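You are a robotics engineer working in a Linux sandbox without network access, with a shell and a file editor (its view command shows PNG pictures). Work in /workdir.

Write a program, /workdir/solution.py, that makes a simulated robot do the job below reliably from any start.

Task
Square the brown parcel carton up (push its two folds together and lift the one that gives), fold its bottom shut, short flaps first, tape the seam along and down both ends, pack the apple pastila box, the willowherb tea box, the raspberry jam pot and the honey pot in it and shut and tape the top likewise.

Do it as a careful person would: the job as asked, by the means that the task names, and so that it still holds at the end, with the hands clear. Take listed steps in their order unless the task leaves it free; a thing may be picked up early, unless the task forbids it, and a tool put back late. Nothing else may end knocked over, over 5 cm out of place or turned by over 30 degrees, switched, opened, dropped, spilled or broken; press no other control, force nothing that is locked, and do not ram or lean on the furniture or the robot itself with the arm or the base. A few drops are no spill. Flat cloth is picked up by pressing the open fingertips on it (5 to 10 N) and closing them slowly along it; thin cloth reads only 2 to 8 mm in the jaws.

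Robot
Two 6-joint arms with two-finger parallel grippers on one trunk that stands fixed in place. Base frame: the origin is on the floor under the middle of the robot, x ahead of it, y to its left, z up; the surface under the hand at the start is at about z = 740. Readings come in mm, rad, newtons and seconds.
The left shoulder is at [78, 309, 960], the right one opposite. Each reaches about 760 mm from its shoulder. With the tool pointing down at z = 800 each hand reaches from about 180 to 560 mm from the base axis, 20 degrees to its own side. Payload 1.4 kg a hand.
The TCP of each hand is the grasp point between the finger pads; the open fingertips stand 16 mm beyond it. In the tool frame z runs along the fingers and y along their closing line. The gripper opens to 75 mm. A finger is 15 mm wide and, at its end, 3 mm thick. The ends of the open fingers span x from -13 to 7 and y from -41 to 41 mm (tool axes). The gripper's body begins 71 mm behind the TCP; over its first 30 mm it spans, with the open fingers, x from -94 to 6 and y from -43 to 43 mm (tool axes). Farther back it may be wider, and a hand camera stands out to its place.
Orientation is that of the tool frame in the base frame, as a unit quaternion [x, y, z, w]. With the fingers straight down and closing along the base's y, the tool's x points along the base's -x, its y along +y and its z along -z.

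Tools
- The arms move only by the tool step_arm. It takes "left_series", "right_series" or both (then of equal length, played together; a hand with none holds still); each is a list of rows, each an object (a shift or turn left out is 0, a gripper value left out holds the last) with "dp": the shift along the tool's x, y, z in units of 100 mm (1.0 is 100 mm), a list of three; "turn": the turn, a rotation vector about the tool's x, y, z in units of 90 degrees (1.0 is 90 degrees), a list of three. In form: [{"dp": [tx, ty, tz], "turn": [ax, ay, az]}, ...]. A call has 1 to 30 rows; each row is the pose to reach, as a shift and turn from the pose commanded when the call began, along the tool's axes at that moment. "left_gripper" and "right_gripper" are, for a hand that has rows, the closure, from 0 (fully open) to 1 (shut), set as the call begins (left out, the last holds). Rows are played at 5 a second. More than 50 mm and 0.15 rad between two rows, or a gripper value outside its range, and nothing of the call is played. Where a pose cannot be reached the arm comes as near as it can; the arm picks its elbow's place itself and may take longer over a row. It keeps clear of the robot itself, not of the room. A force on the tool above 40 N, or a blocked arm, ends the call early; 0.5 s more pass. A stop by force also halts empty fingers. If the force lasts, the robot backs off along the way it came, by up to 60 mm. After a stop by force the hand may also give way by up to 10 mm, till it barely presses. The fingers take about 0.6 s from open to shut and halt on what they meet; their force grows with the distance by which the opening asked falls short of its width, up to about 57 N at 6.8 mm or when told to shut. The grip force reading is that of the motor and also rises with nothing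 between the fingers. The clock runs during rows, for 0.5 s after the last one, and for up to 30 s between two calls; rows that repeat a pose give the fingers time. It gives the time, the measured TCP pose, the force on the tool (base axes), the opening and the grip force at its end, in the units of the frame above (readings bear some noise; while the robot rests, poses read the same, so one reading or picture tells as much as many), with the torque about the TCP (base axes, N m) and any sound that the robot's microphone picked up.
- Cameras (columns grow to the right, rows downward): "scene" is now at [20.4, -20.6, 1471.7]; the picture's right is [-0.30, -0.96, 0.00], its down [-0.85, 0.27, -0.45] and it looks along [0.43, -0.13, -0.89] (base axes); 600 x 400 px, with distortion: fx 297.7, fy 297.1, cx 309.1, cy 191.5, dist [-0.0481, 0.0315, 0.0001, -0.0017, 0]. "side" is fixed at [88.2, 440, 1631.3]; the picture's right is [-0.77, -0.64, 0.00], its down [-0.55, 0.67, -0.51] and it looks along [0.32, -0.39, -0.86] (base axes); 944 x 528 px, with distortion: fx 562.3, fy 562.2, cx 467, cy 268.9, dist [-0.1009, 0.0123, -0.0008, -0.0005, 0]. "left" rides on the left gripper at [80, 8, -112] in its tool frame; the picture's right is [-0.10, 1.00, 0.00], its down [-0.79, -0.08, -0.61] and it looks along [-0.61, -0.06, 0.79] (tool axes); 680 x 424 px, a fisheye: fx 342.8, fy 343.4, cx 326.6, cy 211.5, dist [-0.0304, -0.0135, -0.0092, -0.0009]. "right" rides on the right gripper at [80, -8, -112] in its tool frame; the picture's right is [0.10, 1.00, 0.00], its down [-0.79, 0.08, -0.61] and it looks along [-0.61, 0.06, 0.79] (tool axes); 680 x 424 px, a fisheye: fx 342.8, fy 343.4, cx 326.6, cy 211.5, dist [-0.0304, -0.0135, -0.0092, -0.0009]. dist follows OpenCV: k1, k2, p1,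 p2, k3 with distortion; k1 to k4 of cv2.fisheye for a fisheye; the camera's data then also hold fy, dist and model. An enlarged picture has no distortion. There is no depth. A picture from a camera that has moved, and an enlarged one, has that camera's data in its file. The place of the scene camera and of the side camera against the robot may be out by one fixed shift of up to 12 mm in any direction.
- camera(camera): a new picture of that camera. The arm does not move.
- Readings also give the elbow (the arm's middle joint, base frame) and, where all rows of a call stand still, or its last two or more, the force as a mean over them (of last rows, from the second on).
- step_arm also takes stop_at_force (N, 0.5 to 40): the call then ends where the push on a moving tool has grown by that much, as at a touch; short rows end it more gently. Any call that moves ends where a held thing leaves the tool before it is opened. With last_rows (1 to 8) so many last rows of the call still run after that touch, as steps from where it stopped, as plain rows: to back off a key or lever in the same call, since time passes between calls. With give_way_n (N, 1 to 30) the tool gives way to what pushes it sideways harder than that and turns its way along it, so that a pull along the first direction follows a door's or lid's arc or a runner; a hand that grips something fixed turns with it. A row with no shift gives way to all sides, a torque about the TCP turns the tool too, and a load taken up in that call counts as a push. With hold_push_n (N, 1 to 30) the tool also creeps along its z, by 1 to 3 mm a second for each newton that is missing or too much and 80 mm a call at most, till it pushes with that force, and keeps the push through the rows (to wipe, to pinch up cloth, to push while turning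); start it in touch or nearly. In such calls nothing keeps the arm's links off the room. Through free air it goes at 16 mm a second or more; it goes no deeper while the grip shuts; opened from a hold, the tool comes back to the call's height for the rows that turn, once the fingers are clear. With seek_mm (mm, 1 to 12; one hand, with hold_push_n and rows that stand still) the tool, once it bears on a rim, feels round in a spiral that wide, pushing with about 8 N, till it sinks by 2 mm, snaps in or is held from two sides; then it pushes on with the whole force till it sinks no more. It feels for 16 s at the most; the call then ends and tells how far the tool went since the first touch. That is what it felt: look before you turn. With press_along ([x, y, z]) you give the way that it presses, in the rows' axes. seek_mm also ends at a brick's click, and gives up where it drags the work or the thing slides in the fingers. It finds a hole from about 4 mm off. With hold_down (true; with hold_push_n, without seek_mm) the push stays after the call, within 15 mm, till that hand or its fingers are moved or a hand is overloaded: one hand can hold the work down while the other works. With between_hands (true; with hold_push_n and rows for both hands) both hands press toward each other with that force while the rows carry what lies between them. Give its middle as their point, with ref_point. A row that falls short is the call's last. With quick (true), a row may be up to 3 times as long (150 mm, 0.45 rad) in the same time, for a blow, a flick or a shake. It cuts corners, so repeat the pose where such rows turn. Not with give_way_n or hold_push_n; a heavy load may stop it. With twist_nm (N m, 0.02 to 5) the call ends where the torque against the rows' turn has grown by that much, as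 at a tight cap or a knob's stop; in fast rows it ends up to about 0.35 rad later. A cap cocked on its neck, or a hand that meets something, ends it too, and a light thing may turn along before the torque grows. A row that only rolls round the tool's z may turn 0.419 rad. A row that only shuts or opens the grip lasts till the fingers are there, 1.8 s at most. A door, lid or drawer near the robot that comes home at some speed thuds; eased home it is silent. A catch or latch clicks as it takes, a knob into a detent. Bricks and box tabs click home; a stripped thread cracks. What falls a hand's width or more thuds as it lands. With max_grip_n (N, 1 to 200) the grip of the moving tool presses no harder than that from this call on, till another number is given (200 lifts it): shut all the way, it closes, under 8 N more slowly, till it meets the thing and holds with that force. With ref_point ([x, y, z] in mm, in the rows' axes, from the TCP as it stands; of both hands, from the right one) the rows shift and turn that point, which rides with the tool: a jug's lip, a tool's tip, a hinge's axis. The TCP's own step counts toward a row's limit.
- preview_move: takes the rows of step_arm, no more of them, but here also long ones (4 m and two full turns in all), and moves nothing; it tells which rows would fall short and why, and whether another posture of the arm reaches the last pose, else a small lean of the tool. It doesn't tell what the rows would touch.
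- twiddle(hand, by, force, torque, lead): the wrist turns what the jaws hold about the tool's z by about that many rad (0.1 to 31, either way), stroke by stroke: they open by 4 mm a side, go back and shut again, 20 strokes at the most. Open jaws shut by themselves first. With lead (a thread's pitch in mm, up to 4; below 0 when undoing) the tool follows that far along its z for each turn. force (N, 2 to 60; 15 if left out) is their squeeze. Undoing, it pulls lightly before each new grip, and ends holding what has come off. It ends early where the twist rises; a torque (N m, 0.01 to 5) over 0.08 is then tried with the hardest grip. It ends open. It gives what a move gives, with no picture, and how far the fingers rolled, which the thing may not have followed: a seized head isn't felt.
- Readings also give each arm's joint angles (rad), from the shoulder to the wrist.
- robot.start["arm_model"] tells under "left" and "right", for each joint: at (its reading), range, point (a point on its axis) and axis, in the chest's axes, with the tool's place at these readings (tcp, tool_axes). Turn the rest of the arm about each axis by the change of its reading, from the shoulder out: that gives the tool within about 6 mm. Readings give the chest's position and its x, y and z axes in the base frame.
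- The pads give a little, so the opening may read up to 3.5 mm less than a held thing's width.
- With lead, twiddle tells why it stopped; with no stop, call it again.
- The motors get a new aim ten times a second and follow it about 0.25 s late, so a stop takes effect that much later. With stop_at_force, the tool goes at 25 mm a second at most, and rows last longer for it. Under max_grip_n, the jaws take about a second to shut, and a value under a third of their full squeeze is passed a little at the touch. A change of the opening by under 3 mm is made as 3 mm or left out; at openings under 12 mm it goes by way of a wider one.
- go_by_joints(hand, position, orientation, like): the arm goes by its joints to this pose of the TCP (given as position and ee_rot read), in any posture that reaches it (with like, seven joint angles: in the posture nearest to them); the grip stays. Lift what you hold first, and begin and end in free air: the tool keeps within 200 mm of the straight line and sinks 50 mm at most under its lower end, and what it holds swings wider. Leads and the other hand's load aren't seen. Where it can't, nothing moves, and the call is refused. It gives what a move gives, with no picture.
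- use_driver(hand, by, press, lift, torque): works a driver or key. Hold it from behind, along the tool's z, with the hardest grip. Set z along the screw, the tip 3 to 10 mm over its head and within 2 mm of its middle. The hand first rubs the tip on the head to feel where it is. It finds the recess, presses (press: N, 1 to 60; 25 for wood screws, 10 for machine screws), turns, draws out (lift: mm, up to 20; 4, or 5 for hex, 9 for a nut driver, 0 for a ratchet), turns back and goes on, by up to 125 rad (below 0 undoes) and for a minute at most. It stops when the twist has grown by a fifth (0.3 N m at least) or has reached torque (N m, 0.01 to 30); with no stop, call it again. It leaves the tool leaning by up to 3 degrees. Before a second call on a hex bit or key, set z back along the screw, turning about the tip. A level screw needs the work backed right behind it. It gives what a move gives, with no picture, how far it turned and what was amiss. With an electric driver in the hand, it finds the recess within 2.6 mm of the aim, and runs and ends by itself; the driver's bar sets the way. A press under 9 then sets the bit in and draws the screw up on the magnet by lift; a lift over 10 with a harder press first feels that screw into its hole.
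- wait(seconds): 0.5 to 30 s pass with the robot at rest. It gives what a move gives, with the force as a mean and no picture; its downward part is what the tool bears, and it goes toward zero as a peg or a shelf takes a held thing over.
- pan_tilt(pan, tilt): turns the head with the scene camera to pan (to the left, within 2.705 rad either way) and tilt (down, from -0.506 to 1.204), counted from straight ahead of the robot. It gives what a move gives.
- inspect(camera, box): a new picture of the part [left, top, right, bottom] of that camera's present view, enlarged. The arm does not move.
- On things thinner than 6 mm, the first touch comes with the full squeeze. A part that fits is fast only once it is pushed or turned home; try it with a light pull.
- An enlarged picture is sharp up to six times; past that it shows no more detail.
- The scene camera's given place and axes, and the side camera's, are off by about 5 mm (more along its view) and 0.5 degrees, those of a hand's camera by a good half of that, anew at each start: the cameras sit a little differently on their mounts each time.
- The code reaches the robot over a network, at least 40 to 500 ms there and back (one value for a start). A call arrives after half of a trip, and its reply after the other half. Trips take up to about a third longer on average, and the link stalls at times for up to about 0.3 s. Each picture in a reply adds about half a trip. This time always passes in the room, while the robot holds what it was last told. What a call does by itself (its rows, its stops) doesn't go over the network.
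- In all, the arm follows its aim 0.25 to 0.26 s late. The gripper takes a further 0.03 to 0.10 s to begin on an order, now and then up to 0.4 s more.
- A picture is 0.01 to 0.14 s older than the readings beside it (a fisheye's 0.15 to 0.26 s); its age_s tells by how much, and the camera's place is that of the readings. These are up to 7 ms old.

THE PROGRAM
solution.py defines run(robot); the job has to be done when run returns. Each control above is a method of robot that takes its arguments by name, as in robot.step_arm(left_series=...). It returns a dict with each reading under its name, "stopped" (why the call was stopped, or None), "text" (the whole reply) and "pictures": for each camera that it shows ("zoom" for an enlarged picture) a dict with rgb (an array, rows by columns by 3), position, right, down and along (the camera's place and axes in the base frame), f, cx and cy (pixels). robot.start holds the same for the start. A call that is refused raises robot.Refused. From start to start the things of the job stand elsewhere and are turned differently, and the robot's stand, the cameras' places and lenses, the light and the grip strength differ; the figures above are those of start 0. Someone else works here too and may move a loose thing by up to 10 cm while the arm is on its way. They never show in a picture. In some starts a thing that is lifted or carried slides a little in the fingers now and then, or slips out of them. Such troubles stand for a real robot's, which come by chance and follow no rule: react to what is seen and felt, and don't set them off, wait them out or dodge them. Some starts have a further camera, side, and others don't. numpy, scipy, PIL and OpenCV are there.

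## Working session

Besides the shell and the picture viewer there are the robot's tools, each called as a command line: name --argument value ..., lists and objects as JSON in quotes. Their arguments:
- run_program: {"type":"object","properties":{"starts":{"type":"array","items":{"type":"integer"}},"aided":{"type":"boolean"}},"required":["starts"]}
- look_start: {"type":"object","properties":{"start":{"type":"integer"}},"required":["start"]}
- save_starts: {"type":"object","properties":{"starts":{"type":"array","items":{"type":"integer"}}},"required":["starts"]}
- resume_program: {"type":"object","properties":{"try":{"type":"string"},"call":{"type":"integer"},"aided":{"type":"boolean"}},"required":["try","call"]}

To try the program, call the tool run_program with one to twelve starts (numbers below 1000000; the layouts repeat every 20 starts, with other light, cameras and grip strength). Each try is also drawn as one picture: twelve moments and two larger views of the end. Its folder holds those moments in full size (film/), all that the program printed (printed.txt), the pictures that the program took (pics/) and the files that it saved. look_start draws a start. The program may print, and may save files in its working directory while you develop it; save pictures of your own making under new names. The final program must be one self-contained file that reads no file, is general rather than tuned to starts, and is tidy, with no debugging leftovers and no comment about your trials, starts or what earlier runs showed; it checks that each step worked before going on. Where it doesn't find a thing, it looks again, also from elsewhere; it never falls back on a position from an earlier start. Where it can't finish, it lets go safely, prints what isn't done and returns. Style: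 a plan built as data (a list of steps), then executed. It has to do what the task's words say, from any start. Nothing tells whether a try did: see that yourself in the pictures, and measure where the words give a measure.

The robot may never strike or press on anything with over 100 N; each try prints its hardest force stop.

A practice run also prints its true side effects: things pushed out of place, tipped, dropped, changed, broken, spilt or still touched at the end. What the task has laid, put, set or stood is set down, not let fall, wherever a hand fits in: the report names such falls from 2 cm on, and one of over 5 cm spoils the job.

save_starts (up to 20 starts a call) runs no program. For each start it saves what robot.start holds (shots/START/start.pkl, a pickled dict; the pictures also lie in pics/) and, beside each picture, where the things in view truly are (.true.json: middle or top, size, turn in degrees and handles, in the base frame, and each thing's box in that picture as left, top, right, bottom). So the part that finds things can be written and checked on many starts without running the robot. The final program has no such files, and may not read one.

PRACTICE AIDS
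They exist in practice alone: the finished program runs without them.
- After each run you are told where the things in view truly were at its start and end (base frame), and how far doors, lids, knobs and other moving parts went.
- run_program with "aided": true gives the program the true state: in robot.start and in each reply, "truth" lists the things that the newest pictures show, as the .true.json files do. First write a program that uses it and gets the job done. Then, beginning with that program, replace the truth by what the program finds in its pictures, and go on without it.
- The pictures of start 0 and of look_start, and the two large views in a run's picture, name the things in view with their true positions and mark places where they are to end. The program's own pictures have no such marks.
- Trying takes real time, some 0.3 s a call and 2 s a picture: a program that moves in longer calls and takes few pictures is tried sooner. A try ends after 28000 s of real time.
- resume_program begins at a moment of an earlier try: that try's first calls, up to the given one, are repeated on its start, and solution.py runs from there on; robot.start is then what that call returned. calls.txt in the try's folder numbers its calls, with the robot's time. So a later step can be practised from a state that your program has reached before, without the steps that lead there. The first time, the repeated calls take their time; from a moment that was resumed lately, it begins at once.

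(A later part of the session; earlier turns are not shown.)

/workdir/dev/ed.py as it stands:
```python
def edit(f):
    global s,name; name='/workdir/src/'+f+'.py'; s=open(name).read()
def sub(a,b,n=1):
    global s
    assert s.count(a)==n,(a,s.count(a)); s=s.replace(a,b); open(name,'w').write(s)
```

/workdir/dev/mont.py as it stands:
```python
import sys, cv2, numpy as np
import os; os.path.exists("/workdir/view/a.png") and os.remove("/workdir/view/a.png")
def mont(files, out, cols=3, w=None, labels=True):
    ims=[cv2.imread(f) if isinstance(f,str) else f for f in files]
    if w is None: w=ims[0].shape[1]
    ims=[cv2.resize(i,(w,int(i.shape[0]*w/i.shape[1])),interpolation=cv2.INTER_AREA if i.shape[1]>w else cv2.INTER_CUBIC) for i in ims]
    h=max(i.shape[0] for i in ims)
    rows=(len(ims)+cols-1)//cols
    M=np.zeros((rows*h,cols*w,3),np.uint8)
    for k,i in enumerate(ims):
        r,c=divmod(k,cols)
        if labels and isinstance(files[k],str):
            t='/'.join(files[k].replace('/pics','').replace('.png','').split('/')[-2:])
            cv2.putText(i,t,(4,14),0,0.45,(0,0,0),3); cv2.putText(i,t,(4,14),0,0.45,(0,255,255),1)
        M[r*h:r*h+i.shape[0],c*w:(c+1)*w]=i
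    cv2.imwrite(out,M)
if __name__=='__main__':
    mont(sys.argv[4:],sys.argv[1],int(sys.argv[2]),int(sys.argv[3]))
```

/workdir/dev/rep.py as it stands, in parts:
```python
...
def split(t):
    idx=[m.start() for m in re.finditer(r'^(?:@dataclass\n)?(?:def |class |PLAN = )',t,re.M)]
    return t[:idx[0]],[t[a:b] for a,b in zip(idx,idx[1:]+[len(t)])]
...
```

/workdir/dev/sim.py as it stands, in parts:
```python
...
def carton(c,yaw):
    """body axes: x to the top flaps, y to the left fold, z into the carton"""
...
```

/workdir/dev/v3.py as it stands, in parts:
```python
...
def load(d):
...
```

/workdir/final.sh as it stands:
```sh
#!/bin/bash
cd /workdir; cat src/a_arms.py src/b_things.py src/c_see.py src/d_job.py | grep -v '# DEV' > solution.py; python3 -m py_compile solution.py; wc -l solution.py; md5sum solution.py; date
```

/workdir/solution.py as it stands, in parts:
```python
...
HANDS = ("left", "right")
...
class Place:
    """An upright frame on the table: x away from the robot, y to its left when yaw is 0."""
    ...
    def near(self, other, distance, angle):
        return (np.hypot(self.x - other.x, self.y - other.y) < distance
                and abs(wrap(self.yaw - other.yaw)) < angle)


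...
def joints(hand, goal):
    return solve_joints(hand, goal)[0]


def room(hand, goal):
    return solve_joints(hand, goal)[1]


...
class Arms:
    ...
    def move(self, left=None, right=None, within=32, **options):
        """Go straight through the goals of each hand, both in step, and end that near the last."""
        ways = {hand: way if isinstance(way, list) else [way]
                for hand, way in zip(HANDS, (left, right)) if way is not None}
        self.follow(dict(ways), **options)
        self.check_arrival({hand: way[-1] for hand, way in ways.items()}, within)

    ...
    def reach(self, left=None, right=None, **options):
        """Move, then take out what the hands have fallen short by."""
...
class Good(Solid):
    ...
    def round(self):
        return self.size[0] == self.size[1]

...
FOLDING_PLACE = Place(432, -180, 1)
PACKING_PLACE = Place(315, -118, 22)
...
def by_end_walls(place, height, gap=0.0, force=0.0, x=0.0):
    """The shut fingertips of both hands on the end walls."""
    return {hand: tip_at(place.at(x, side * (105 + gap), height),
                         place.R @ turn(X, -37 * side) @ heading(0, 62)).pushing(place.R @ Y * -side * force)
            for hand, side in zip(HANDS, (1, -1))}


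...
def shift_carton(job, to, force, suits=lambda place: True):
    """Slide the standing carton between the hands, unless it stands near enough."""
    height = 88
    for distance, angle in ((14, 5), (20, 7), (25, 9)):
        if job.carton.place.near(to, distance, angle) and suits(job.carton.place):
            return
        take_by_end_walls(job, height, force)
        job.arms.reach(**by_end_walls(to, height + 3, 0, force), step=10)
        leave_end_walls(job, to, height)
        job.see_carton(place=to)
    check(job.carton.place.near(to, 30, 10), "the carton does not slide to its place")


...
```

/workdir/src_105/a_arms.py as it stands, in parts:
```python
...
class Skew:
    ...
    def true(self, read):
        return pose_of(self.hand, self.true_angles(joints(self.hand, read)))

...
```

run_program --starts '[44,45,46,47,48,49]'

```text
start 44: the program ran to its end; ended at 1146 s after 494 calls; force stops 0; side effects: none; picture: runs/106_start44/film.png
truly, at the start (base frame, mm): brown parcel carton middle [437.0, -175.0, 742.0], turned -75.0 degrees; apple pastila box middle [500.0, 108.0, 765.0], turned -76.0 degrees; brown parcel carton inside top [394.0, -187.0, 813.0], turned -75.0 degrees; willowherb tea box middle [582.0, 128.0, 783.0], turned -76.0 degrees; raspberry jam pot middle [404.0, 130.0, 785.0], turned -76.0 degrees; honey pot middle [425.0, 44.0, 785.0], turned -76.0 degrees; brown parcel carton left bottom flap middle [349.0, -168.0, 748.0], turned to 0.0 degrees (shut 90.0, open 0.0); brown parcel carton front bottom flap middle [353.0, -198.0, 742.0], turned to 0.0 degrees (shut 90.0, open 0.0); brown parcel carton left wall middle [429.0, -146.0, 748.0], turned to 2.0 degrees (shut 90.0, open 0.0); brown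 parcel carton back bottom flap middle [391.0, -333.0, 751.0], turned to 0.0 degrees (shut 90.0, open 0.0); brown parcel carton right bottom flap middle [402.0, -361.0, 744.0], turned to -0.0 degrees (shut 90.0, open 0.0); brown parcel carton back wall middle [474.0, -310.0, 751.0], turned to 178.0 degrees (shut 90.0, open 0.0); brown parcel carton right wall middle [482.0, -339.0, 744.0], turned to 2.0 degrees (shut 90.0, open 0.0); brown parcel carton left top flap middle [508.0, -124.0, 748.0], turned to 0.0 degrees (shut 90.0, open 0.0); brown parcel carton front top flap middle [520.0, -152.0, 742.0], turned to 0.0 degrees (shut 90.0, open 0.0); brown parcel carton back top flap middle [557.0, -287.0, 751.0], turned to 0.0 degrees (shut 90.0, open 0.0)
truly, at the end (base frame, mm): brown parcel carton middle [506.0, -187.0, 792.0], turned -88.0 degrees; apple pastila box middle [402.0, -148.0, 765.0], turned -86.0 degrees; brown parcel carton inside top [435.0, -190.0, 748.0], turned -88.0 degrees; willowherb tea box middle [456.0, -131.0, 782.0], turned -91.0 degrees; raspberry jam pot middle [408.0, -247.0, 784.0], turned -54.0 degrees; honey pot middle [462.0, -244.0, 784.0], turned 126.0 degrees; radio tuning knob middle [391.0, -803.0, 946.0], turned to 0.0 degrees (shut 0.0, open 270.0); radio volume knob middle [438.0, -803.0, 946.0], turned to 0.0 degrees (shut 0.0, open 270.0); red tape gun middle [496.0, -569.0, 769.0], turned -15.0 degrees; radio middle [490.0, -854.0, 986.0], turned 180.0 degrees; brown parcel carton right wall middle [439.0, -292.0, 792.0], turned to 90.0 degrees (shut 90.0, open 0.0); brown parcel carton right top flap middle [437.0, -256.0, 839.0], turned to 90.0 degrees (shut 90.0, open 0.0)
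truly, parts that move: brown parcel carton left bottom flap turns from 90 (shut) to 0 (open) degrees: 0 at the start, -1.2 to 102.8 on the way, 89.7 at the end; brown parcel carton front bottom flap turns from 90 (shut) to 0 (open) degrees: 0 at the start, -0.3 to 90.3 on the way, 90 at the end; brown parcel carton left wall turns from 90 (shut) to 0 (open) degrees: 2 at the start, 2 to 135 on the way, 90 at the end; brown parcel carton back bottom flap turns from 90 (shut) to 0 (open) degrees: 0 at the start, -3.7 to 90.3 on the way, 90 at the end; brown parcel carton right bottom flap turns from 90 (shut) to 0 (open) degrees: -0 at the start, -0 to 113 on the way, 89.7 at the end; brown parcel carton back wall turns from 90 (shut) to 0 (open) degrees: 178 at the start, 45 to 178 on the way, 90 at the end; brown parcel carton right wall turns from 90 (shut) to 0 (open) degrees: 2 at the start, 2 to 135 on the way, 90 at the end; brown parcel carton left top flap turns from 90 (shut) to 0 (open) degrees: 0 at the start, -2.7 to 104 on the way, 90 at the end
shut and tape the bottom: a move was stopped (stopped in row 17 (right hand): the held thing left the tool; the commanded pose is now the measured one)
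The carton is packed, shut and taped.

start 45: the program ran to its end; ended at 919 s after 449 calls; force stops 0; side effects: none; picture: runs/106_start45/film.png
truly, at the start (base frame, mm): brown parcel carton middle [449.0, -179.0, 742.0], turned -74.0 degrees; apple pastila box middle [529.0, 120.0, 765.0], turned -107.0 degrees; brown parcel carton inside top [406.0, -191.0, 813.0], turned -74.0 degrees; willowherb tea box middle [609.0, 95.0, 783.0], turned -107.0 degrees; raspberry jam pot middle [458.0, 188.0, 785.0], turned -107.0 degrees; honey pot middle [432.0, 104.0, 785.0], turned -107.0 degrees; brown parcel carton left bottom flap middle [362.0, -172.0, 748.0], turned to 0.0 degrees (shut 90.0, open 0.0); brown parcel carton front bottom flap middle [366.0, -202.0, 742.0], turned to 0.0 degrees (shut 90.0, open 0.0); brown parcel carton left wall middle [441.0, -150.0, 748.0], turned to 2.0 degrees (shut 90.0, open 0.0); brown parcel carton back bottom flap middle [404.0, -336.0, 751.0], turned to 0.0 degrees (shut 90.0, open 0.0); brown parcel carton left top flap middle [521.0, -128.0, 748.0], turned to 0.0 degrees (shut 90.0, open 0.0); brown parcel carton front top flap middle [533.0, -156.0, 742.0], turned to 0.0 degrees (shut 90.0, open 0.0); brown parcel carton back wall middle [487.0, -313.0, 751.0], turned to 178.0 degrees (shut 90.0, open 0.0); brown parcel carton back top flap middle [570.0, -290.0, 751.0], turned to 0.0 degrees (shut 90.0, open 0.0); parcel goods board middle [521.0, 122.0, 744.0], turned -107.0 degrees
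truly, at the end (base frame, mm): brown parcel carton middle [511.0, -181.0, 792.0], turned -88.0 degrees; apple pastila box middle [405.0, -140.0, 765.0], turned -89.0 degrees; brown parcel carton inside top [439.0, -183.0, 748.0], turned -88.0 degrees; willowherb tea box middle [469.0, -129.0, 782.0], turned -87.0 degrees; raspberry jam pot middle [402.0, -247.0, 784.0], turned -84.0 degrees; honey pot middle [474.0, -238.0, 784.0], turned 95.0 degrees; radio tuning knob middle [392.0, -802.0, 946.0], turned to 0.0 degrees (shut 0.0, open 270.0); radio volume knob middle [438.0, -802.0, 946.0], turned to 0.0 degrees (shut 0.0, open 270.0); red tape gun middle [495.0, -538.0, 769.0], turned -19.0 degrees; radio middle [490.0, -854.0, 986.0], turned -180.0 degrees; brown parcel carton right wall middle [442.0, -285.0, 792.0], turned to 89.8 degrees (shut 90.0, open 0.0); brown parcel carton right top flap middle [441.0, -250.0, 839.0], turned to 90.0 degrees (shut 90.0, open 0.0)
truly, parts that move: brown parcel carton left bottom flap turns from 90 (shut) to 0 (open) degrees: 0 at the start, -0.7 to 104 on the way, 89.7 at the end; brown parcel carton front bottom flap turns from 90 (shut) to 0 (open) degrees: 0 at the start, -1.4 to 90.3 on the way, 90 at the end; brown parcel carton left wall turns from 90 (shut) to 0 (open) degrees: 2 at the start, 2 to 135 on the way, 89.8 at the end; brown parcel carton back bottom flap turns from 90 (shut) to 0 (open) degrees: 0 at the start, -4.9 to 90.3 on the way, 90 at the end; brown parcel carton left top flap turns from 90 (shut) to 0 (open) degrees: 0 at the start, 0 to 104 on the way, 90 at the end; brown parcel carton front top flap turns from 90 (shut) to 0 (open) degrees: 0 at the start, -3.2 to 90.2 on the way, 90.2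 at the end; brown parcel carton back wall turns from 90 (shut) to 0 (open) degrees: 178 at the start, 45 to 178 on the way, 90.2 at the end; brown parcel carton back top flap turns from 90 (shut) to 0 (open) degrees: 0 at the start, -0.1 to 90.4 on the way, 90.3 at the end
The carton is packed, shut and taped.

start 46: the program ran to its end; ended at 956 s after 442 calls; force stops 0; side effects: parcel board was pushed out of place; picture: runs/106_start46/film.png
truly, at the start (base frame, mm): brown parcel carton middle [432.0, -151.0, 742.0], turned -80.0 degrees; apple pastila box middle [479.0, 97.0, 765.0], turned -73.0 degrees; brown parcel carton inside top [388.0, -159.0, 813.0], turned -80.0 degrees; willowherb tea box middle [560.0, 122.0, 783.0], turned -73.0 degrees; raspberry jam pot middle [382.0, 113.0, 785.0], turned -73.0 degrees; honey pot middle [408.0, 29.0, 785.0], turned -73.0 degrees; brown parcel carton left bottom flap middle [346.0, -136.0, 748.0], turned to 0.0 degrees (shut 90.0, open 0.0); brown parcel carton front bottom flap middle [347.0, -166.0, 742.0], turned to 0.0 degrees (shut 90.0, open 0.0); brown parcel carton left wall middle [427.0, -121.0, 748.0], turned to 2.0 degrees (shut 90.0, open 0.0); brown parcel carton back bottom flap middle [372.0, -304.0, 751.0], turned to 0.0 degrees (shut 90.0, open 0.0); brown parcel carton right bottom flap middle [381.0, -333.0, 744.0], turned to -0.0 degrees (shut 90.0, open 0.0); brown parcel carton back wall middle [457.0, -288.0, 751.0], turned to 178.0 degrees (shut 90.0, open 0.0); brown parcel carton left top flap middle [508.0, -106.0, 748.0], turned to 0.0 degrees (shut 90.0, open 0.0); brown parcel carton front top flap middle [517.0, -135.0, 742.0], turned to 0.0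 degrees (shut 90.0, open 0.0); brown parcel carton right wall middle [462.0, -318.0, 744.0], turned to 2.0 degrees (shut 90.0, open 0.0); brown parcel carton back top flap middle [542.0, -273.0, 751.0], turned to 0.0 degrees (shut 90.0, open 0.0)
truly, at the end (base frame, mm): brown parcel carton middle [516.0, -180.0, 792.0], turned -90.0 degrees; apple pastila box middle [412.0, -135.0, 765.0], turned -89.0 degrees; brown parcel carton inside top [445.0, -179.0, 748.0], turned -90.0 degrees; willowherb tea box middle [470.0, -121.0, 782.0], turned -94.0 degrees; raspberry jam pot middle [413.0, -237.0, 784.0], turned -57.0 degrees; honey pot middle [475.0, -236.0, 784.0], turned 123.0 degrees; radio tuning knob middle [392.0, -802.0, 946.0], turned to 0.0 degrees (shut 0.0, open 270.0); radio volume knob middle [438.0, -802.0, 946.0], turned to 0.0 degrees (shut 0.0, open 270.0); red tape gun middle [451.0, -576.0, 769.0], turned -7.0 degrees; radio middle [490.0, -854.0, 986.0], turned -180.0 degrees; brown parcel carton right wall middle [444.0, -281.0, 792.0], turned to 89.8 degrees (shut 90.0, open 0.0); brown parcel carton right top flap middle [444.0, -246.0, 839.0], turned to 90.0 degrees (shut 90.0, open 0.0)
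truly, parts that move: brown parcel carton left bottom flap turns from 90 (shut) to 0 (open) degrees: 0 at the start, -0.9 to 105.9 on the way, 89.7 at the end; brown parcel carton front bottom flap turns from 90 (shut) to 0 (open) degrees: 0 at the start, -1.4 to 90.3 on the way, 90 at the end; brown parcel carton left wall turns from 90 (shut) to 0 (open) degrees: 2 at the start, 2 to 135 on the way, 89.8 at the end; brown parcel carton back bottom flap turns from 90 (shut) to 0 (open) degrees: 0 at the start, -3.6 to 90.3 on the way, 90 at the end; brown parcel carton right bottom flap turns from 90 (shut) to 0 (open) degrees: -0 at the start, -0 to 107.5 on the way, 89.7 at the end; brown parcel carton back wall turns from 90 (shut) to 0 (open) degrees: 178 at the start, 45 to 178 on the way, 90.2 at the end; brown parcel carton left top flap turns from 90 (shut) to 0 (open) degrees: 0 at the start, 0 to 104.6 on the way, 90 at the end; brown parcel carton front top flap turns from 90 (shut) to 0 (open) degrees: 0 at the start, -1.9 to 90.3 on the way, 90.3 at the end
The carton is packed, shut and taped.

start 47: the program ran to its end; ended at 1001 s after 459 calls; force stops 0; side effects: none; picture: runs/106_start47/film.png
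truly, at the start (base frame, mm): brown parcel carton middle [427.0, -190.0, 742.0], turned -85.0 degrees; apple pastila box middle [509.0, 97.0, 765.0], turned -86.0 degrees; brown parcel carton inside top [382.0, -193.0, 813.0], turned -85.0 degrees; willowherb tea box middle [593.0, 103.0, 783.0], turned -86.0 degrees; raspberry jam pot middle [419.0, 135.0, 785.0], turned -86.0 degrees; honey pot middle [424.0, 47.0, 785.0], turned -86.0 degrees; brown parcel carton front bottom flap middle [341.0, -197.0, 742.0], turned to 0.0 degrees (shut 90.0, open 0.0); brown parcel carton left bottom flap middle [342.0, -166.0, 748.0], turned to 0.0 degrees (shut 90.0, open 0.0); brown parcel carton left wall middle [424.0, -160.0, 748.0], turned to 2.0 degrees (shut 90.0, open 0.0); brown parcel carton back bottom flap middle [352.0, -336.0, 751.0], turned to 0.0 degrees (shut 90.0, open 0.0); brown parcel carton back wall middle [438.0, -329.0, 751.0], turned to 178.0 degrees (shut 90.0, open 0.0); brown parcel carton left top flap middle [506.0, -153.0, 748.0], turned to 0.0 degrees (shut 90.0, open 0.0); brown parcel carton front top flap middle [513.0, -183.0, 742.0], turned to 0.0 degrees (shut 90.0, open 0.0); brown parcel carton back top flap middle [524.0, -322.0, 751.0], turned to 0.0 degrees (shut 90.0, open 0.0); red tape gun middle [459.0, -576.0, 769.0], turned -18.0 degrees; parcel goods board middle [501.0, 97.0, 744.0], turned -86.0 degrees
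truly, at the end (base frame, mm): brown parcel carton middle [509.0, -185.0, 792.0], turned -86.0 degrees; apple pastila box middle [398.0, -149.0, 765.0], turned -82.0 degrees; brown parcel carton inside top [437.0, -190.0, 748.0], turned -86.0 degrees; willowherb tea box middle [456.0, -130.0, 782.0], turned -94.0 degrees; raspberry jam pot middle [406.0, -247.0, 784.0], turned -62.0 degrees; honey pot middle [464.0, -242.0, 784.0], turned 124.0 degrees; radio tuning knob middle [391.0, -803.0, 946.0], turned to 0.0 degrees (shut 0.0, open 270.0); radio volume knob middle [438.0, -803.0, 946.0], turned to 0.0 degrees (shut 0.0, open 270.0); red tape gun middle [459.0, -578.0, 769.0], turned -18.0 degrees; radio middle [490.0, -854.0, 986.0], turned 180.0 degrees; brown parcel carton right wall middle [445.0, -292.0, 792.0], turned to 89.9 degrees (shut 90.0, open 0.0); brown parcel carton right top flap middle [442.0, -256.0, 839.0], turned to 90.0 degrees (shut 90.0, open 0.0)
truly, parts that move: brown parcel carton front bottom flap turns from 90 (shut) to 0 (open) degrees: 0 at the start, -0.4 to 90.3 on the way, 90 at the end; brown parcel carton left bottom flap turns from 90 (shut) to 0 (open) degrees: 0 at the start, -0.8 to 104.2 on the way, 89.7 at the end; brown parcel carton left wall turns from 90 (shut) to 0 (open) degrees: 2 at the start, 2 to 135 on the way, 89.9 at the end; brown parcel carton back bottom flap turns from 90 (shut) to 0 (open) degrees: 0 at the start, -3.3 to 90.3 on the way, 90 at the end; brown parcel carton back wall turns from 90 (shut) to 0 (open) degrees: 178 at the start, 45 to 178 on the way, 90.1 at the end; brown parcel carton left top flap turns from 90 (shut) to 0 (open) degrees: 0 at the start, -1 to 98.2 on the way, 90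 at the end; brown parcel carton front top flap turns from 90 (shut) to 0 (open) degrees: 0 at the start, -1.4 to 90.3 on the way, 90.3 at the end; brown parcel carton back top flap turns from 90 (shut) to 0 (open) degrees: 0 at the start, -1.1 to 90.3 on the way, 90.3 at the end
The carton is packed, shut and taped.

start 48: the program ran to its end; ended at 939 s after 450 calls; force stops 0; side effects: none; picture: runs/106_start48/film.png
truly, at the start (base frame, mm): brown parcel carton middle [439.0, -143.0, 742.0], turned -103.0 degrees; apple pastila box middle [503.0, 124.0, 765.0], turned -88.0 degrees; brown parcel carton inside top [395.0, -133.0, 813.0], turned -103.0 degrees; willowherb tea box middle [587.0, 127.0, 783.0], turned -88.0 degrees; raspberry jam pot middle [414.0, 164.0, 785.0], turned -88.0 degrees; honey pot middle [417.0, 77.0, 785.0], turned -88.0 degrees; brown parcel carton back bottom flap middle [323.0, -260.0, 751.0], turned to 0.0 degrees (shut 90.0, open 0.0); brown parcel carton front bottom flap middle [354.0, -124.0, 742.0], turned to 0.0 degrees (shut 90.0, open 0.0); brown parcel carton back wall middle [407.0, -279.0, 751.0], turned to 178.0 degrees (shut 90.0, open 0.0); brown parcel carton right bottom flap middle [320.0, -290.0, 744.0], turned to -0.0 degrees (shut 90.0, open 0.0); brown parcel carton left bottom flap middle [365.0, -95.0, 748.0], turned to 0.0 degrees (shut 90.0, open 0.0); brown parcel carton left wall middle [445.0, -114.0, 748.0], turned to 2.0 degrees (shut 90.0, open 0.0); brown parcel carton back top flap middle [491.0, -299.0, 751.0], turned to 0.0 degrees (shut 90.0, open 0.0); brown parcel carton front top flap middle [523.0, -163.0, 742.0], turned to 0.0 degrees (shut 90.0, open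 0.0); brown parcel carton left top flap middle [526.0, -133.0, 748.0], turned to 0.0 degrees (shut 90.0, open 0.0); red tape gun middle [447.0, -546.0, 769.0], turned 0.0 degrees
truly, at the end (base frame, mm): brown parcel carton middle [511.0, -182.0, 792.0], turned -92.0 degrees; apple pastila box middle [411.0, -135.0, 765.0], turned -94.0 degrees; brown parcel carton inside top [439.0, -179.0, 748.0], turned -92.0 degrees; willowherb tea box middle [474.0, -132.0, 782.0], turned -101.0 degrees; raspberry jam pot middle [409.0, -243.0, 784.0], turned -72.0 degrees; honey pot middle [471.0, -239.0, 784.0], turned 109.0 degrees; radio tuning knob middle [391.0, -803.0, 946.0], turned to 0.0 degrees (shut 0.0, open 270.0); radio volume knob middle [438.0, -803.0, 946.0], turned to 0.0 degrees (shut 0.0, open 270.0); red tape gun middle [446.0, -548.0, 769.0], turned -1.0 degrees; radio middle [490.0, -854.0, 986.0], turned 180.0 degrees; brown parcel carton right wall middle [435.0, -281.0, 792.0], turned to 89.7 degrees (shut 90.0, open 0.0); brown parcel carton right top flap middle [436.0, -246.0, 839.0], turned to 90.0 degrees (shut 90.0, open 0.0)
truly, parts that move: brown parcel carton back bottom flap turns from 90 (shut) to 0 (open) degrees: 0 at the start, -3.4 to 90.3 on the way, 90 at the end; brown parcel carton front bottom flap turns from 90 (shut) to 0 (open) degrees: 0 at the start, 0 to 90.3 on the way, 90 at the end; brown parcel carton back wall turns from 90 (shut) to 0 (open) degrees: 178 at the start, 45 to 178 on the way, 90.3 at the end; brown parcel carton right bottom flap turns from 90 (shut) to 0 (open) degrees: -0 at the start, -0 to 105.9 on the way, 89.7 at the end; brown parcel carton left bottom flap turns from 90 (shut) to 0 (open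) degrees: 0 at the start, -0.7 to 107.9 on the way, 89.7 at the end; brown parcel carton left wall turns from 90 (shut) to 0 (open) degrees: 2 at the start, 2 to 135 on the way, 89.7 at the end; brown parcel carton back top flap turns from 90 (shut) to 0 (open) degrees: 0 at the start, -0.5 to 90.4 on the way, 90.3 at the end; brown parcel carton front top flap turns from 90 (shut) to 0 (open) degrees: 0 at the start, -1.9 to 90.3 on the way, 90.3 at the end
The carton is packed, shut and taped.

start 49: the program ran to its end; ended at 1145 s after 472 calls; force stops 0; side effects: none; picture: runs/106_start49/film.png
truly, at the start (base frame, mm): brown parcel carton middle [420.0, -141.0, 742.0], turned -66.0 degrees; apple pastila box middle [512.0, 134.0, 765.0], turned -94.0 degrees; brown parcel carton inside top [379.0, -159.0, 813.0], turned -66.0 degrees; willowherb tea box middle [596.0, 129.0, 783.0], turned -94.0 degrees; raspberry jam pot middle [427.0, 184.0, 785.0], turned -94.0 degrees; honey pot middle [422.0, 96.0, 785.0], turned -94.0 degrees; brown parcel carton left bottom flap middle [332.0, -147.0, 748.0], turned to 0.0 degrees (shut 90.0, open 0.0); brown parcel carton front bottom flap middle [341.0, -176.0, 742.0], turned to 0.0 degrees (shut 90.0, open 0.0); brown parcel carton back bottom flap middle [397.0, -304.0, 751.0], turned to 0.0 degrees (shut 90.0, open 0.0); brown parcel carton left wall middle [408.0, -113.0, 748.0], turned to 2.0 degrees (shut 90.0, open 0.0); brown parcel carton back wall middle [476.0, -269.0, 751.0], turned to 178.0 degrees (shut 90.0, open 0.0); brown parcel carton left top flap middle [483.0, -80.0, 748.0], turned to 0.0 degrees (shut 90.0, open 0.0); brown parcel carton front top flap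 middle [499.0, -106.0, 742.0], turned to 0.0 degrees (shut 90.0, open 0.0); brown parcel carton back top flap middle [555.0, -234.0, 751.0], turned to 0.0 degrees (shut 90.0, open 0.0); red tape gun middle [452.0, -569.0, 769.0], turned 4.0 degrees; parcel goods board middle [504.0, 135.0, 744.0], turned -94.0 degrees
truly, at the end (base frame, mm): brown parcel carton middle [509.0, -181.0, 792.0], turned -88.0 degrees; apple pastila box middle [403.0, -140.0, 765.0], turned -88.0 degrees; brown parcel carton inside top [437.0, -184.0, 748.0], turned -88.0 degrees; willowherb tea box middle [468.0, -132.0, 782.0], turned -87.0 degrees; raspberry jam pot middle [408.0, -240.0, 784.0], turned -76.0 degrees; honey pot middle [470.0, -239.0, 784.0], turned 103.0 degrees; radio tuning knob middle [391.0, -803.0, 946.0], turned to 0.0 degrees (shut 0.0, open 270.0); radio volume knob middle [438.0, -803.0, 946.0], turned to 0.0 degrees (shut 0.0, open 270.0); red tape gun middle [453.0, -570.0, 769.0], turned 5.0 degrees; radio middle [490.0, -854.0, 986.0], turned 180.0 degrees; brown parcel carton right wall middle [441.0, -285.0, 792.0], turned to 90.1 degrees (shut 90.0, open 0.0); brown parcel carton right top flap middle [440.0, -250.0, 839.0], turned to 90.0 degrees (shut 90.0, open 0.0)
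truly, parts that move: brown parcel carton left bottom flap turns from 90 (shut) to 0 (open) degrees: 0 at the start, -1.2 to 102.7 on the way, 89.7 at the end; brown parcel carton front bottom flap turns from 90 (shut) to 0 (open) degrees: 0 at the start, -1.3 to 90.3 on the way, 90 at the end; brown parcel carton back bottom flap turns from 90 (shut) to 0 (open) degrees: 0 at the start, -4.7 to 90.3 on the way, 90 at the end; brown parcel carton left wall turns from 90 (shut) to 0 (open) degrees: 2 at the start, 2 to 135 on the way, 90.1 at the end; brown parcel carton back wall turns from 90 (shut) to 0 (open) degrees: 178 at the start, 45 to 178 on the way, 89.9 at the end; brown parcel carton left top flap turns from 90 (shut) to 0 (open) degrees: 0 at the start, -0.5 to 104.5 on the way, 90 at the end; brown parcel carton front top flap turns from 90 (shut) to 0 (open) degrees: 0 at the start, -2.5 to 90.3 on the way, 90.3 at the end; brown parcel carton back top flap turns from 90 (shut) to 0 (open) degrees: 0 at the start, -0.8 to 90.4 on the way, 90.3 at the end
pack the willowherb tea box: the hand missed the willowherb tea box
The carton is packed, shut and taped.
```

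View /workdir/runs/106_start46/film.png

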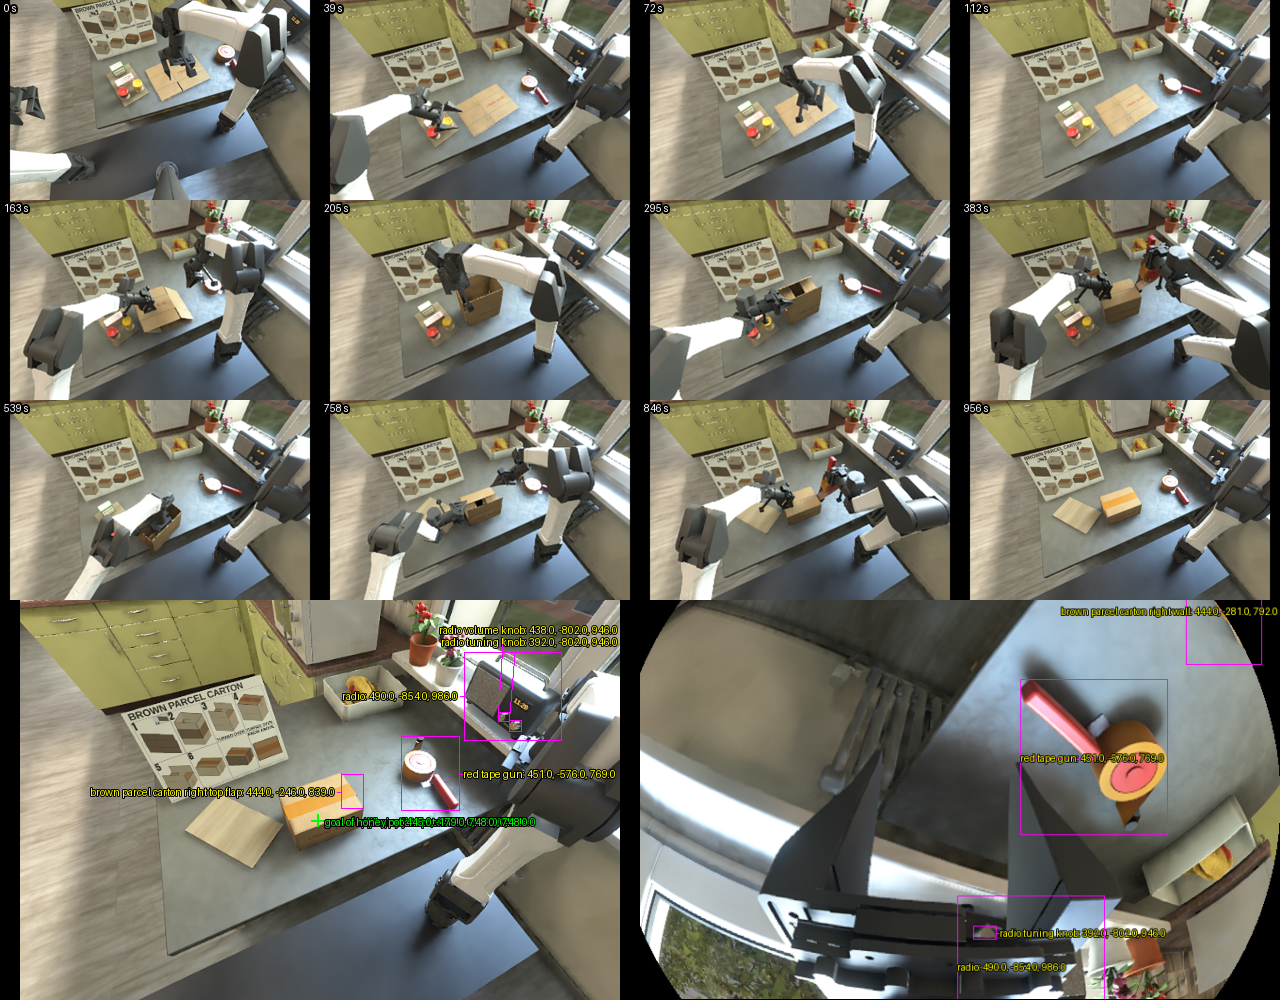

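```bash
cd /workdir; ls runs/106_start46 runs/106_start46/film; ls runs/106_start46/pics | wc -l; python3 - <<'E'
import json,glob
for f in sorted(glob.glob('shots/6/pics/*.true.json')):
    d=json.load(open(f))
    L=d if isinstance(d,list) else d.get('things',d)
    for t in L:
        if 'board' in str(t.get('name','')): print(f,t)
E
```

```text
runs/106_start46:
calls.txt
film
film.png
pics
printed.txt
solution.py

runs/106_start46/film:
00_0s.png
01_39s.png
02_72s.png
03_112s.png
04_163s.png
05_205s.png
06_295s.png
07_383s.png
08_539s.png
09_758s.png
10_846s.png
11_956s.png
180
```

```bash
cd /workdir && ls runs/106_start46/pics | grep png | tr '\n' ' '; python3 dev/mont.py view/a.png 2 600 runs/106_start46/film/07_383s.png runs/106_start46/film/08_539s.png runs/106_start46/film/09_758s.png runs/106_start46/film/11_956s.png; head -5 runs/106_start46/calls.txt | cut -c1-200; grep -l board shots/*/pics/*.true.json | head -30
```

```text
000_left.png 000_right.png 000_scene.png 000_side.png 003_scene.png 004_zoom.png 008_left.png 011_left.png 013_left.png 016_left.png 019_left.png 021_left.png 024_left.png 026_left.png 030_right.png 033_right.png 036_right.png 038_right.png 041_right.png 044_right.png 046_right.png 049_right.png 051_zoom.png 052_zoom.png 053_zoom.png 056_zoom.png 070_zoom.png 072_zoom.png 077_zoom.png 080_zoom.png 095_zoom.png 107_zoom.png 109_zoom.png 120_zoom.png 124_zoom.png 133_zoom.png 143_zoom.png 146_zoom.png 163_zoom.png 177_zoom.png 179_zoom.png 188_zoom.png 190_zoom.png 192_zoom.png 196_right.png 200_right.png 202_zoom.png 208_zoom.png 245_zoom.png 246_zoom.png 248_left.png 249_right.png 251_zoom.png 260_zoom.png 264_zoom.png 273_zoom.png 276_zoom.png 278_left.png 284_zoom.png 296_zoom.png 298_left.png 305_zoom.png 317_zoom.png 318_zoom.png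 320_left.png 327_zoom.png 338_zoom.png 340_left.png 347_zoom.png 358_zoom.png 367_zoom.png 370_zoom.png 378_zoom.png 388_zoom.png 391_zoom.png 406_zoom.png 419_zoom.png 421_zoom.png 423_zoom.png 427_right.png 430_right.png 432_zoom.png 437_zoom.png 473_zoom.png 474_zoom.png 476_left.png 477_right.png 479_zoom.png 482_zoom.png 493_zoom.png 1 3.7 s step_arm
2 5.0 s pan_tilt
3 5.2 s camera
4 5.4 s inspect
5 12.3 s step_arm
shots/0/pics/000_left.true.json
shots/0/pics/000_right.true.json
shots/0/pics/000_scene.true.json
shots/0/pics/000_side.true.json
shots/1/pics/000_left.true.json
shots/1/pics/000_right.true.json
shots/1/pics/000_scene.true.json
shots/1/pics/000_side.true.json
shots/10/pics/000_left.true.json
shots/10/pics/000_right.true.json
shots/10/pics/000_scene.true.json
shots/10/pics/000_side.true.json
shots/1003/pics/000_left.true.json
shots/1003/pics/000_right.true.json
shots/1003/pics/000_scene.true.json
shots/1003/pics/000_side.true.json
shots/1004/pics/000_left.true.json
shots/1004/pics/000_right.true.json
shots/1004/pics/000_scene.true.json
shots/1004/pics/000_side.true.json
shots/1006/pics/000_left.true.json
shots/1006/pics/000_right.true.json
shots/1006/pics/000_scene.true.json
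shots/1006/pics/000_side.true.json
shots/1010/pics/000_left.true.json
shots/1010/pics/000_right.true.json
shots/1010/pics/000_scene.true.json
shots/1010/pics/000_side.true.json
shots/1011/pics/000_left.true.json
shots/1011/pics/000_right.true.json
```

View /workdir/view/a.png

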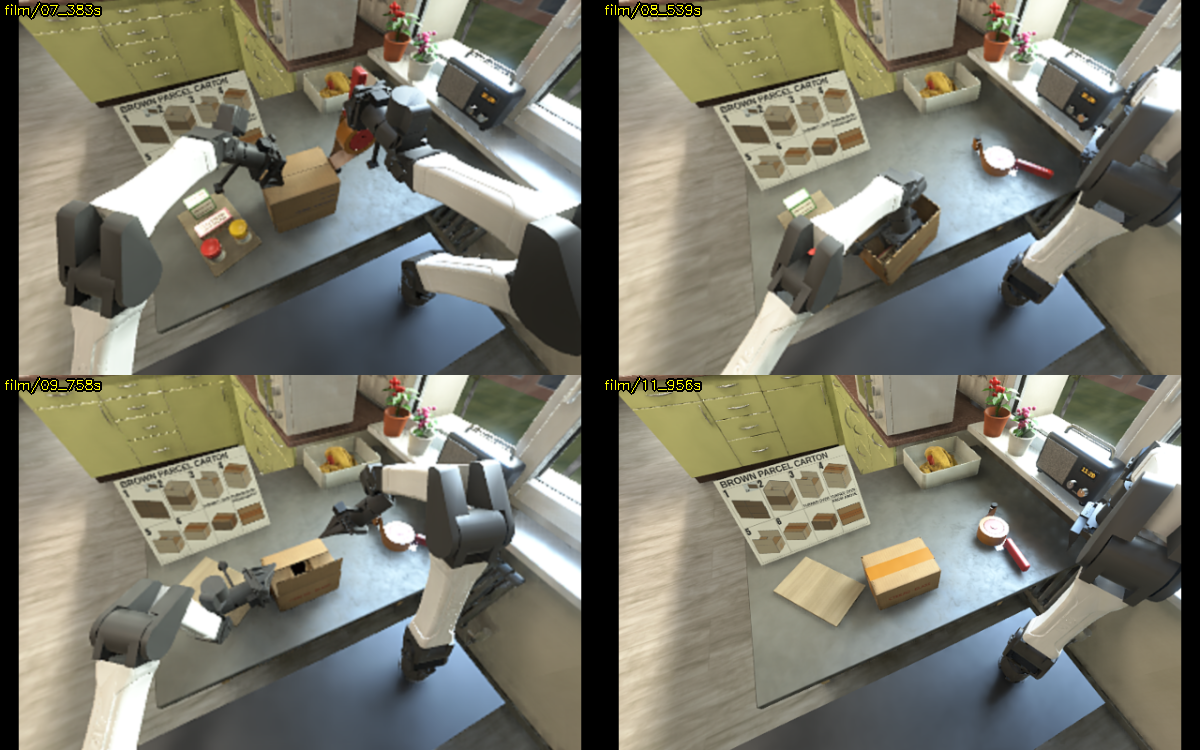

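```bash
cd /workdir && P=runs/106_start46/pics; python3 dev/mont.py view/a.png 3 400 $P/273_zoom.png $P/338_zoom.png $P/347_zoom.png $P/358_zoom.png $P/367_zoom.png $P/370_zoom.png; python3 - <<'E'
import json,glob
seen={}
for f in sorted(glob.glob('shots/*/pics/*.true.json')):
    s=int(f.split('/')[1])
    d=json.load(open(f))
    L=d if isinstance(d,list) else d.get('things',d)
    if isinstance(L,dict): L=[dict(v,name=k) for k,v in L.items()]
    for t in L:
        if 'goods board' in str(t.get('name','')): seen.setdefault(s%20,t)
for k in sorted(seen): print(k,{a:b for a,b in seen[k].items() if a not in('name','box')})
E
```

```text
0 {'centre': [508.0, 90.0, 744.0], 'size': [160.0, 260.0, 8.0], 'yaw': -97.0, 'tilt': 0, 'foot_top_z': [740.0, 748.0]}
1 {'centre': [495.0, 100.0, 744.0], 'size': [160.0, 260.0, 8.0], 'yaw': -104.0, 'tilt': 0, 'foot_top_z': [740.0, 748.0]}
2 {'centre': [522.0, 129.0, 744.0], 'size': [160.0, 260.0, 8.0], 'yaw': -86.0, 'tilt': 0, 'foot_top_z': [740.0, 748.0]}
3 {'centre': [510.0, 110.0, 744.0], 'size': [160.0, 260.0, 8.0], 'yaw': -83.0, 'tilt': 0, 'foot_top_z': [740.0, 748.0]}
4 {'centre': [492.0, 106.0, 744.0], 'size': [160.0, 260.0, 8.0], 'yaw': -76.0, 'tilt': 0, 'foot_top_z': [740.0, 748.0]}
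6 {'centre': [472.0, 94.0, 744.0], 'size': [160.0, 260.0, 8.0], 'yaw': -73.0, 'tilt': 0, 'foot_top_z': [740.0, 748.0]}
7 {'centre': [501.0, 97.0, 744.0], 'size': [160.0, 260.0, 8.0], 'yaw': -86.0, 'tilt': 0, 'foot_top_z': [740.0, 748.0]}
9 {'centre': [504.0, 135.0, 744.0], 'size': [160.0, 260.0, 8.0], 'yaw': -94.0, 'tilt': 0, 'foot_top_z': [740.0, 748.0]}
10 {'centre': [500.0, 95.0, 744.0], 'size': [160.0, 260.0, 8.0], 'yaw': -80.0, 'tilt': 0, 'foot_top_z': [740.0, 748.0]}
11 {'centre': [499.0, 108.0, 744.0], 'size': [160.0, 260.0, 8.0], 'yaw': -118.0, 'tilt': 0, 'foot_top_z': [740.0, 748.0]}
12 {'centre': [489.0, 122.0, 744.0], 'size': [160.0, 260.0, 8.0], 'yaw': -86.0, 'tilt': 0, 'foot_top_z': [740.0, 748.0]}
13 {'centre': [519.0, 126.0, 744.0], 'size': [160.0, 260.0, 8.0], 'yaw': -81.0, 'tilt': 0, 'foot_top_z': [740.0, 748.0]}
14 {'centre': [503.0, 99.0, 744.0], 'size': [160.0, 260.0, 8.0], 'yaw': -111.0, 'tilt': 0, 'foot_top_z': [740.0, 748.0]}
15 {'centre': [511.0, 133.0, 744.0], 'size': [160.0, 260.0, 8.0], 'yaw': -93.0, 'tilt': 0, 'foot_top_z': [740.0, 748.0]}
16 {'centre': [481.0, 128.0, 744.0], 'size': [160.0, 260.0, 8.0], 'yaw': -94.0, 'tilt': 0, 'foot_top_z': [740.0, 748.0]}
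17 {'centre': [521.0, 118.0, 744.0], 'size': [160.0, 260.0, 8.0], 'yaw': -119.0, 'tilt': 0, 'foot_top_z': [740.0, 748.0]}
18 {'centre': [479.0, 107.0, 744.0], 'size': [160.0, 260.0, 8.0], 'yaw': -91.0, 'tilt': 0, 'foot_top_z': [740.0, 748.0]}
```

View /workdir/view/a.png

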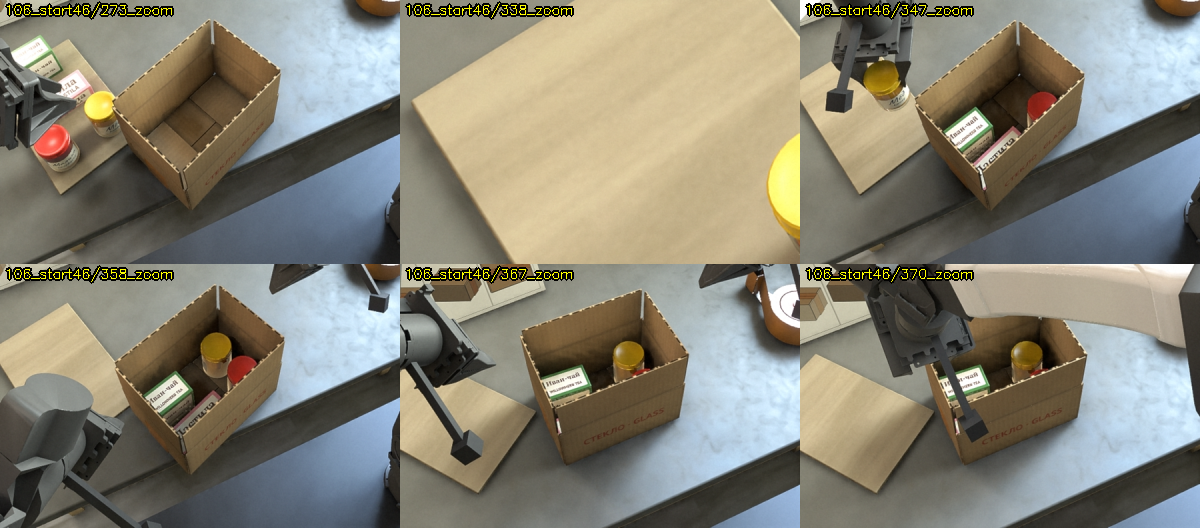

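```bash
cd /workdir && cat > /tmp/e.py <<'E'
exec(open('/workdir/dev/ed.py').read()); edit('d_job')
sub('''    """Slide the standing carton between the hands, unless it stands near enough."""
''','''    """Slide the standing carton between the hands, unless it stands near enough. Its way bends
    to the near right, round the corner of the goods' board."""
''')
sub('''        job.arms.reach(**by_end_walls(to, height + 3, 0, force), step=10)
''','''        begin = job.carton.place
        bend = Place(min(begin.x, to.x), min(begin.y, to.y), (begin.yaw + to.yaw) / 2)
        if not bend.near(to, 40, 90):
            job.arms.move(**by_end_walls(bend, height + 3, 0, force), step=10, within=45)
        job.arms.reach(**by_end_walls(to, height + 3, 0, force), step=10)
''')
E
python3 /tmp/e.py; ./final.sh; python3 - <<'E'
from solution import *
for pl in (PACKING_PLACE,Place(315,-180,11),Place(295,-180,16),FOLDING_PLACE):
    g=by_end_walls(pl,91,0,12); print(pl,[(round(room(h,g[h]),2),np.degrees(joints(h,g[h])).round()) for h in HANDS])
E
ls runs/106_start49/pics | grep png | sed -n '56,85p' | tr '\n' ' '; awk '$1>=290 && $1<=330' runs/106_start49/calls.txt | tr '\n' ';'
```

```text
1745 solution.py
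6d5fc60e0acff44e562c00b4cd58579d  solution.py
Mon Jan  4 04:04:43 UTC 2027
Place(x=315, y=-118, yaw=22) [(np.float64(0.52), array([-61.,   8., 144., -12.,  66., -84.])), (np.float64(0.76), array([ -7.,  15., 130.,  22.,  46., -14.]))]
Place(x=315, y=-180, yaw=11) [(np.float64(0.73), array([-59.,  18., 132., -13.,  75., -73.])), (np.float64(0.69), array([-22.,  11., 135.,  25.,  46., -20.]))]
Place(x=295, y=-180, yaw=16) [(np.float64(0.6), array([-65.,  16., 134., -10.,  67., -83.])), (np.float64(0.71), array([-22.,  12., 134.,  31.,  45., -27.]))]
Place(x=432, y=-180, yaw=1) [(np.float64(1.12), array([-40.,  33., 108.,  -6.,  96., -53.])), (np.float64(0.82), array([-16.,  22., 121.,  14.,  50.,   1.]))]
286_zoom.png 288_zoom.png 289_zoom.png 292_left.png 299_zoom.png 310_zoom.png 311_zoom.png 313_left.png 324_zoom.png 325_zoom.png 327_left.png 333_zoom.png 345_zoom.png 346_zoom.png 348_left.png 354_zoom.png 366_zoom.png 368_left.png 374_zoom.png 386_zoom.png 401_zoom.png 404_zoom.png 412_zoom.png 422_zoom.png 425_zoom.png 440_zoom.png 453_zoom.png 455_zoom.png 457_zoom.png 462_right.png 290 695.7 s step_arm;291 696.9 s step_arm;292 699.1 s step_arm;293 701.5 s step_arm;294 703.5 s step_arm;295 705.4 s step_arm;296 708.7 s step_arm;297 713.5 s step_arm;298 713.9 s inspect;299 714.7 s inspect;300 718.6 s step_arm;301 719.1 s camera;302 720.9 s step_arm;303 722.8 s step_arm;304 726.1 s step_arm;305 728.8 s step_arm;306 731.1 s step_arm;307 731.5 s inspect;308 734.0 s step_arm;309 736.9 s step_arm;310 738.0 s step_arm;311 739.3 s step_arm;312 741.5 s step_arm;313 744.0 s step_arm;314 746.0 s step_arm;315 747.9 s step_arm;316 751.5 s step_arm;317 756.8 s step_arm;318 757.2 s inspect;319 761.6 s step_arm;320 762.0 s camera;321 763.8 s step_arm;322 765.8 s step_arm;323 769.2 s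 step_arm;324 771.7 s step_arm;325 774.1 s step_arm;326 774.5 s inspect;327 776.9 s step_arm;328 780.9 s step_arm;329 782.0 s step_arm;330 783.1 s step_arm;
```

```bash
cd /workdir && P=runs/106_start49/pics; python3 dev/mont.py view/a.png 3 400 $P/310_zoom.png $P/311_zoom.png $P/313_left.png $P/324_zoom.png $P/325_zoom.png $P/327_left.png;  awk '$1>=215 && $1<=300' runs/106_start49/calls.txt | tr '\n' ';' | sed 's/step_arm/s/g; s/ s / /g'; ls $P | grep png | sed -n '44,58p' | tr '\n' ' '
```

```text
215 533.5 s;216 533.9 camera;217 534.5 camera;218 536.2 s;219 536.6 inspect;220 538.6 s;221 539.7 s;222 540.9 s;223 542.4 s;224 543.8 s;225 548.2 s;226 551.0 s;227 553.0 s;228 554.6 s;229 556.2 s;230 556.6 inspect;231 560.4 s;232 565.6 s;233 566.0 inspect;234 568.2 s;235 569.3 s;236 571.0 s;237 573.0 s;238 574.7 s;239 579.6 s;240 581.4 s;241 583.1 s;242 586.1 s;243 586.5 inspect;244 591.2 s;245 591.6 inspect;246 592.3 inspect;247 598.2 s;248 598.6 camera;249 600.5 s;250 601.8 s;251 603.7 s;252 607.3 s;253 609.8 s;254 612.1 s;255 612.5 inspect;256 615.3 s;257 617.5 s;258 618.7 s;259 620.8 s;260 623.2 s;261 625.2 s;262 627.1 s;263 630.7 s;264 635.5 s;265 635.9 inspect;266 636.6 inspect;267 642.3 s;268 642.8 camera;269 644.8 s;270 646.0 s;271 647.9 s;272 654.8 s;273 656.3 s;274 659.2 s;275 660.7 s;276 664.9 s;277 668.3 s;278 668.7 inspect;279 670.4 inspect;280 676.3 s;281 676.7 camera;282 678.6 s;283 680.5 s;284 684.6 s;285 687.1 s;286 689.5 s;287 689.9 inspect;288 692.7 s;289 694.6 s;290 695.7 s;291 696.9 s;292 699.1 s;293 701.5 s;294 703.5 s;295 705.4 s;296 708.7 s;297 713.5 s;298 713.9 inspect;299 714.7 inspect;300 718.6 s;200_zoom.png 206_right.png 209_right.png 211_zoom.png 218_zoom.png 254_zoom.png 255_zoom.png 257_left.png 258_right.png 260_zoom.png 272_zoom.png 276_zoom.png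 286_zoom.png 288_zoom.png 289_zoom.png 
```

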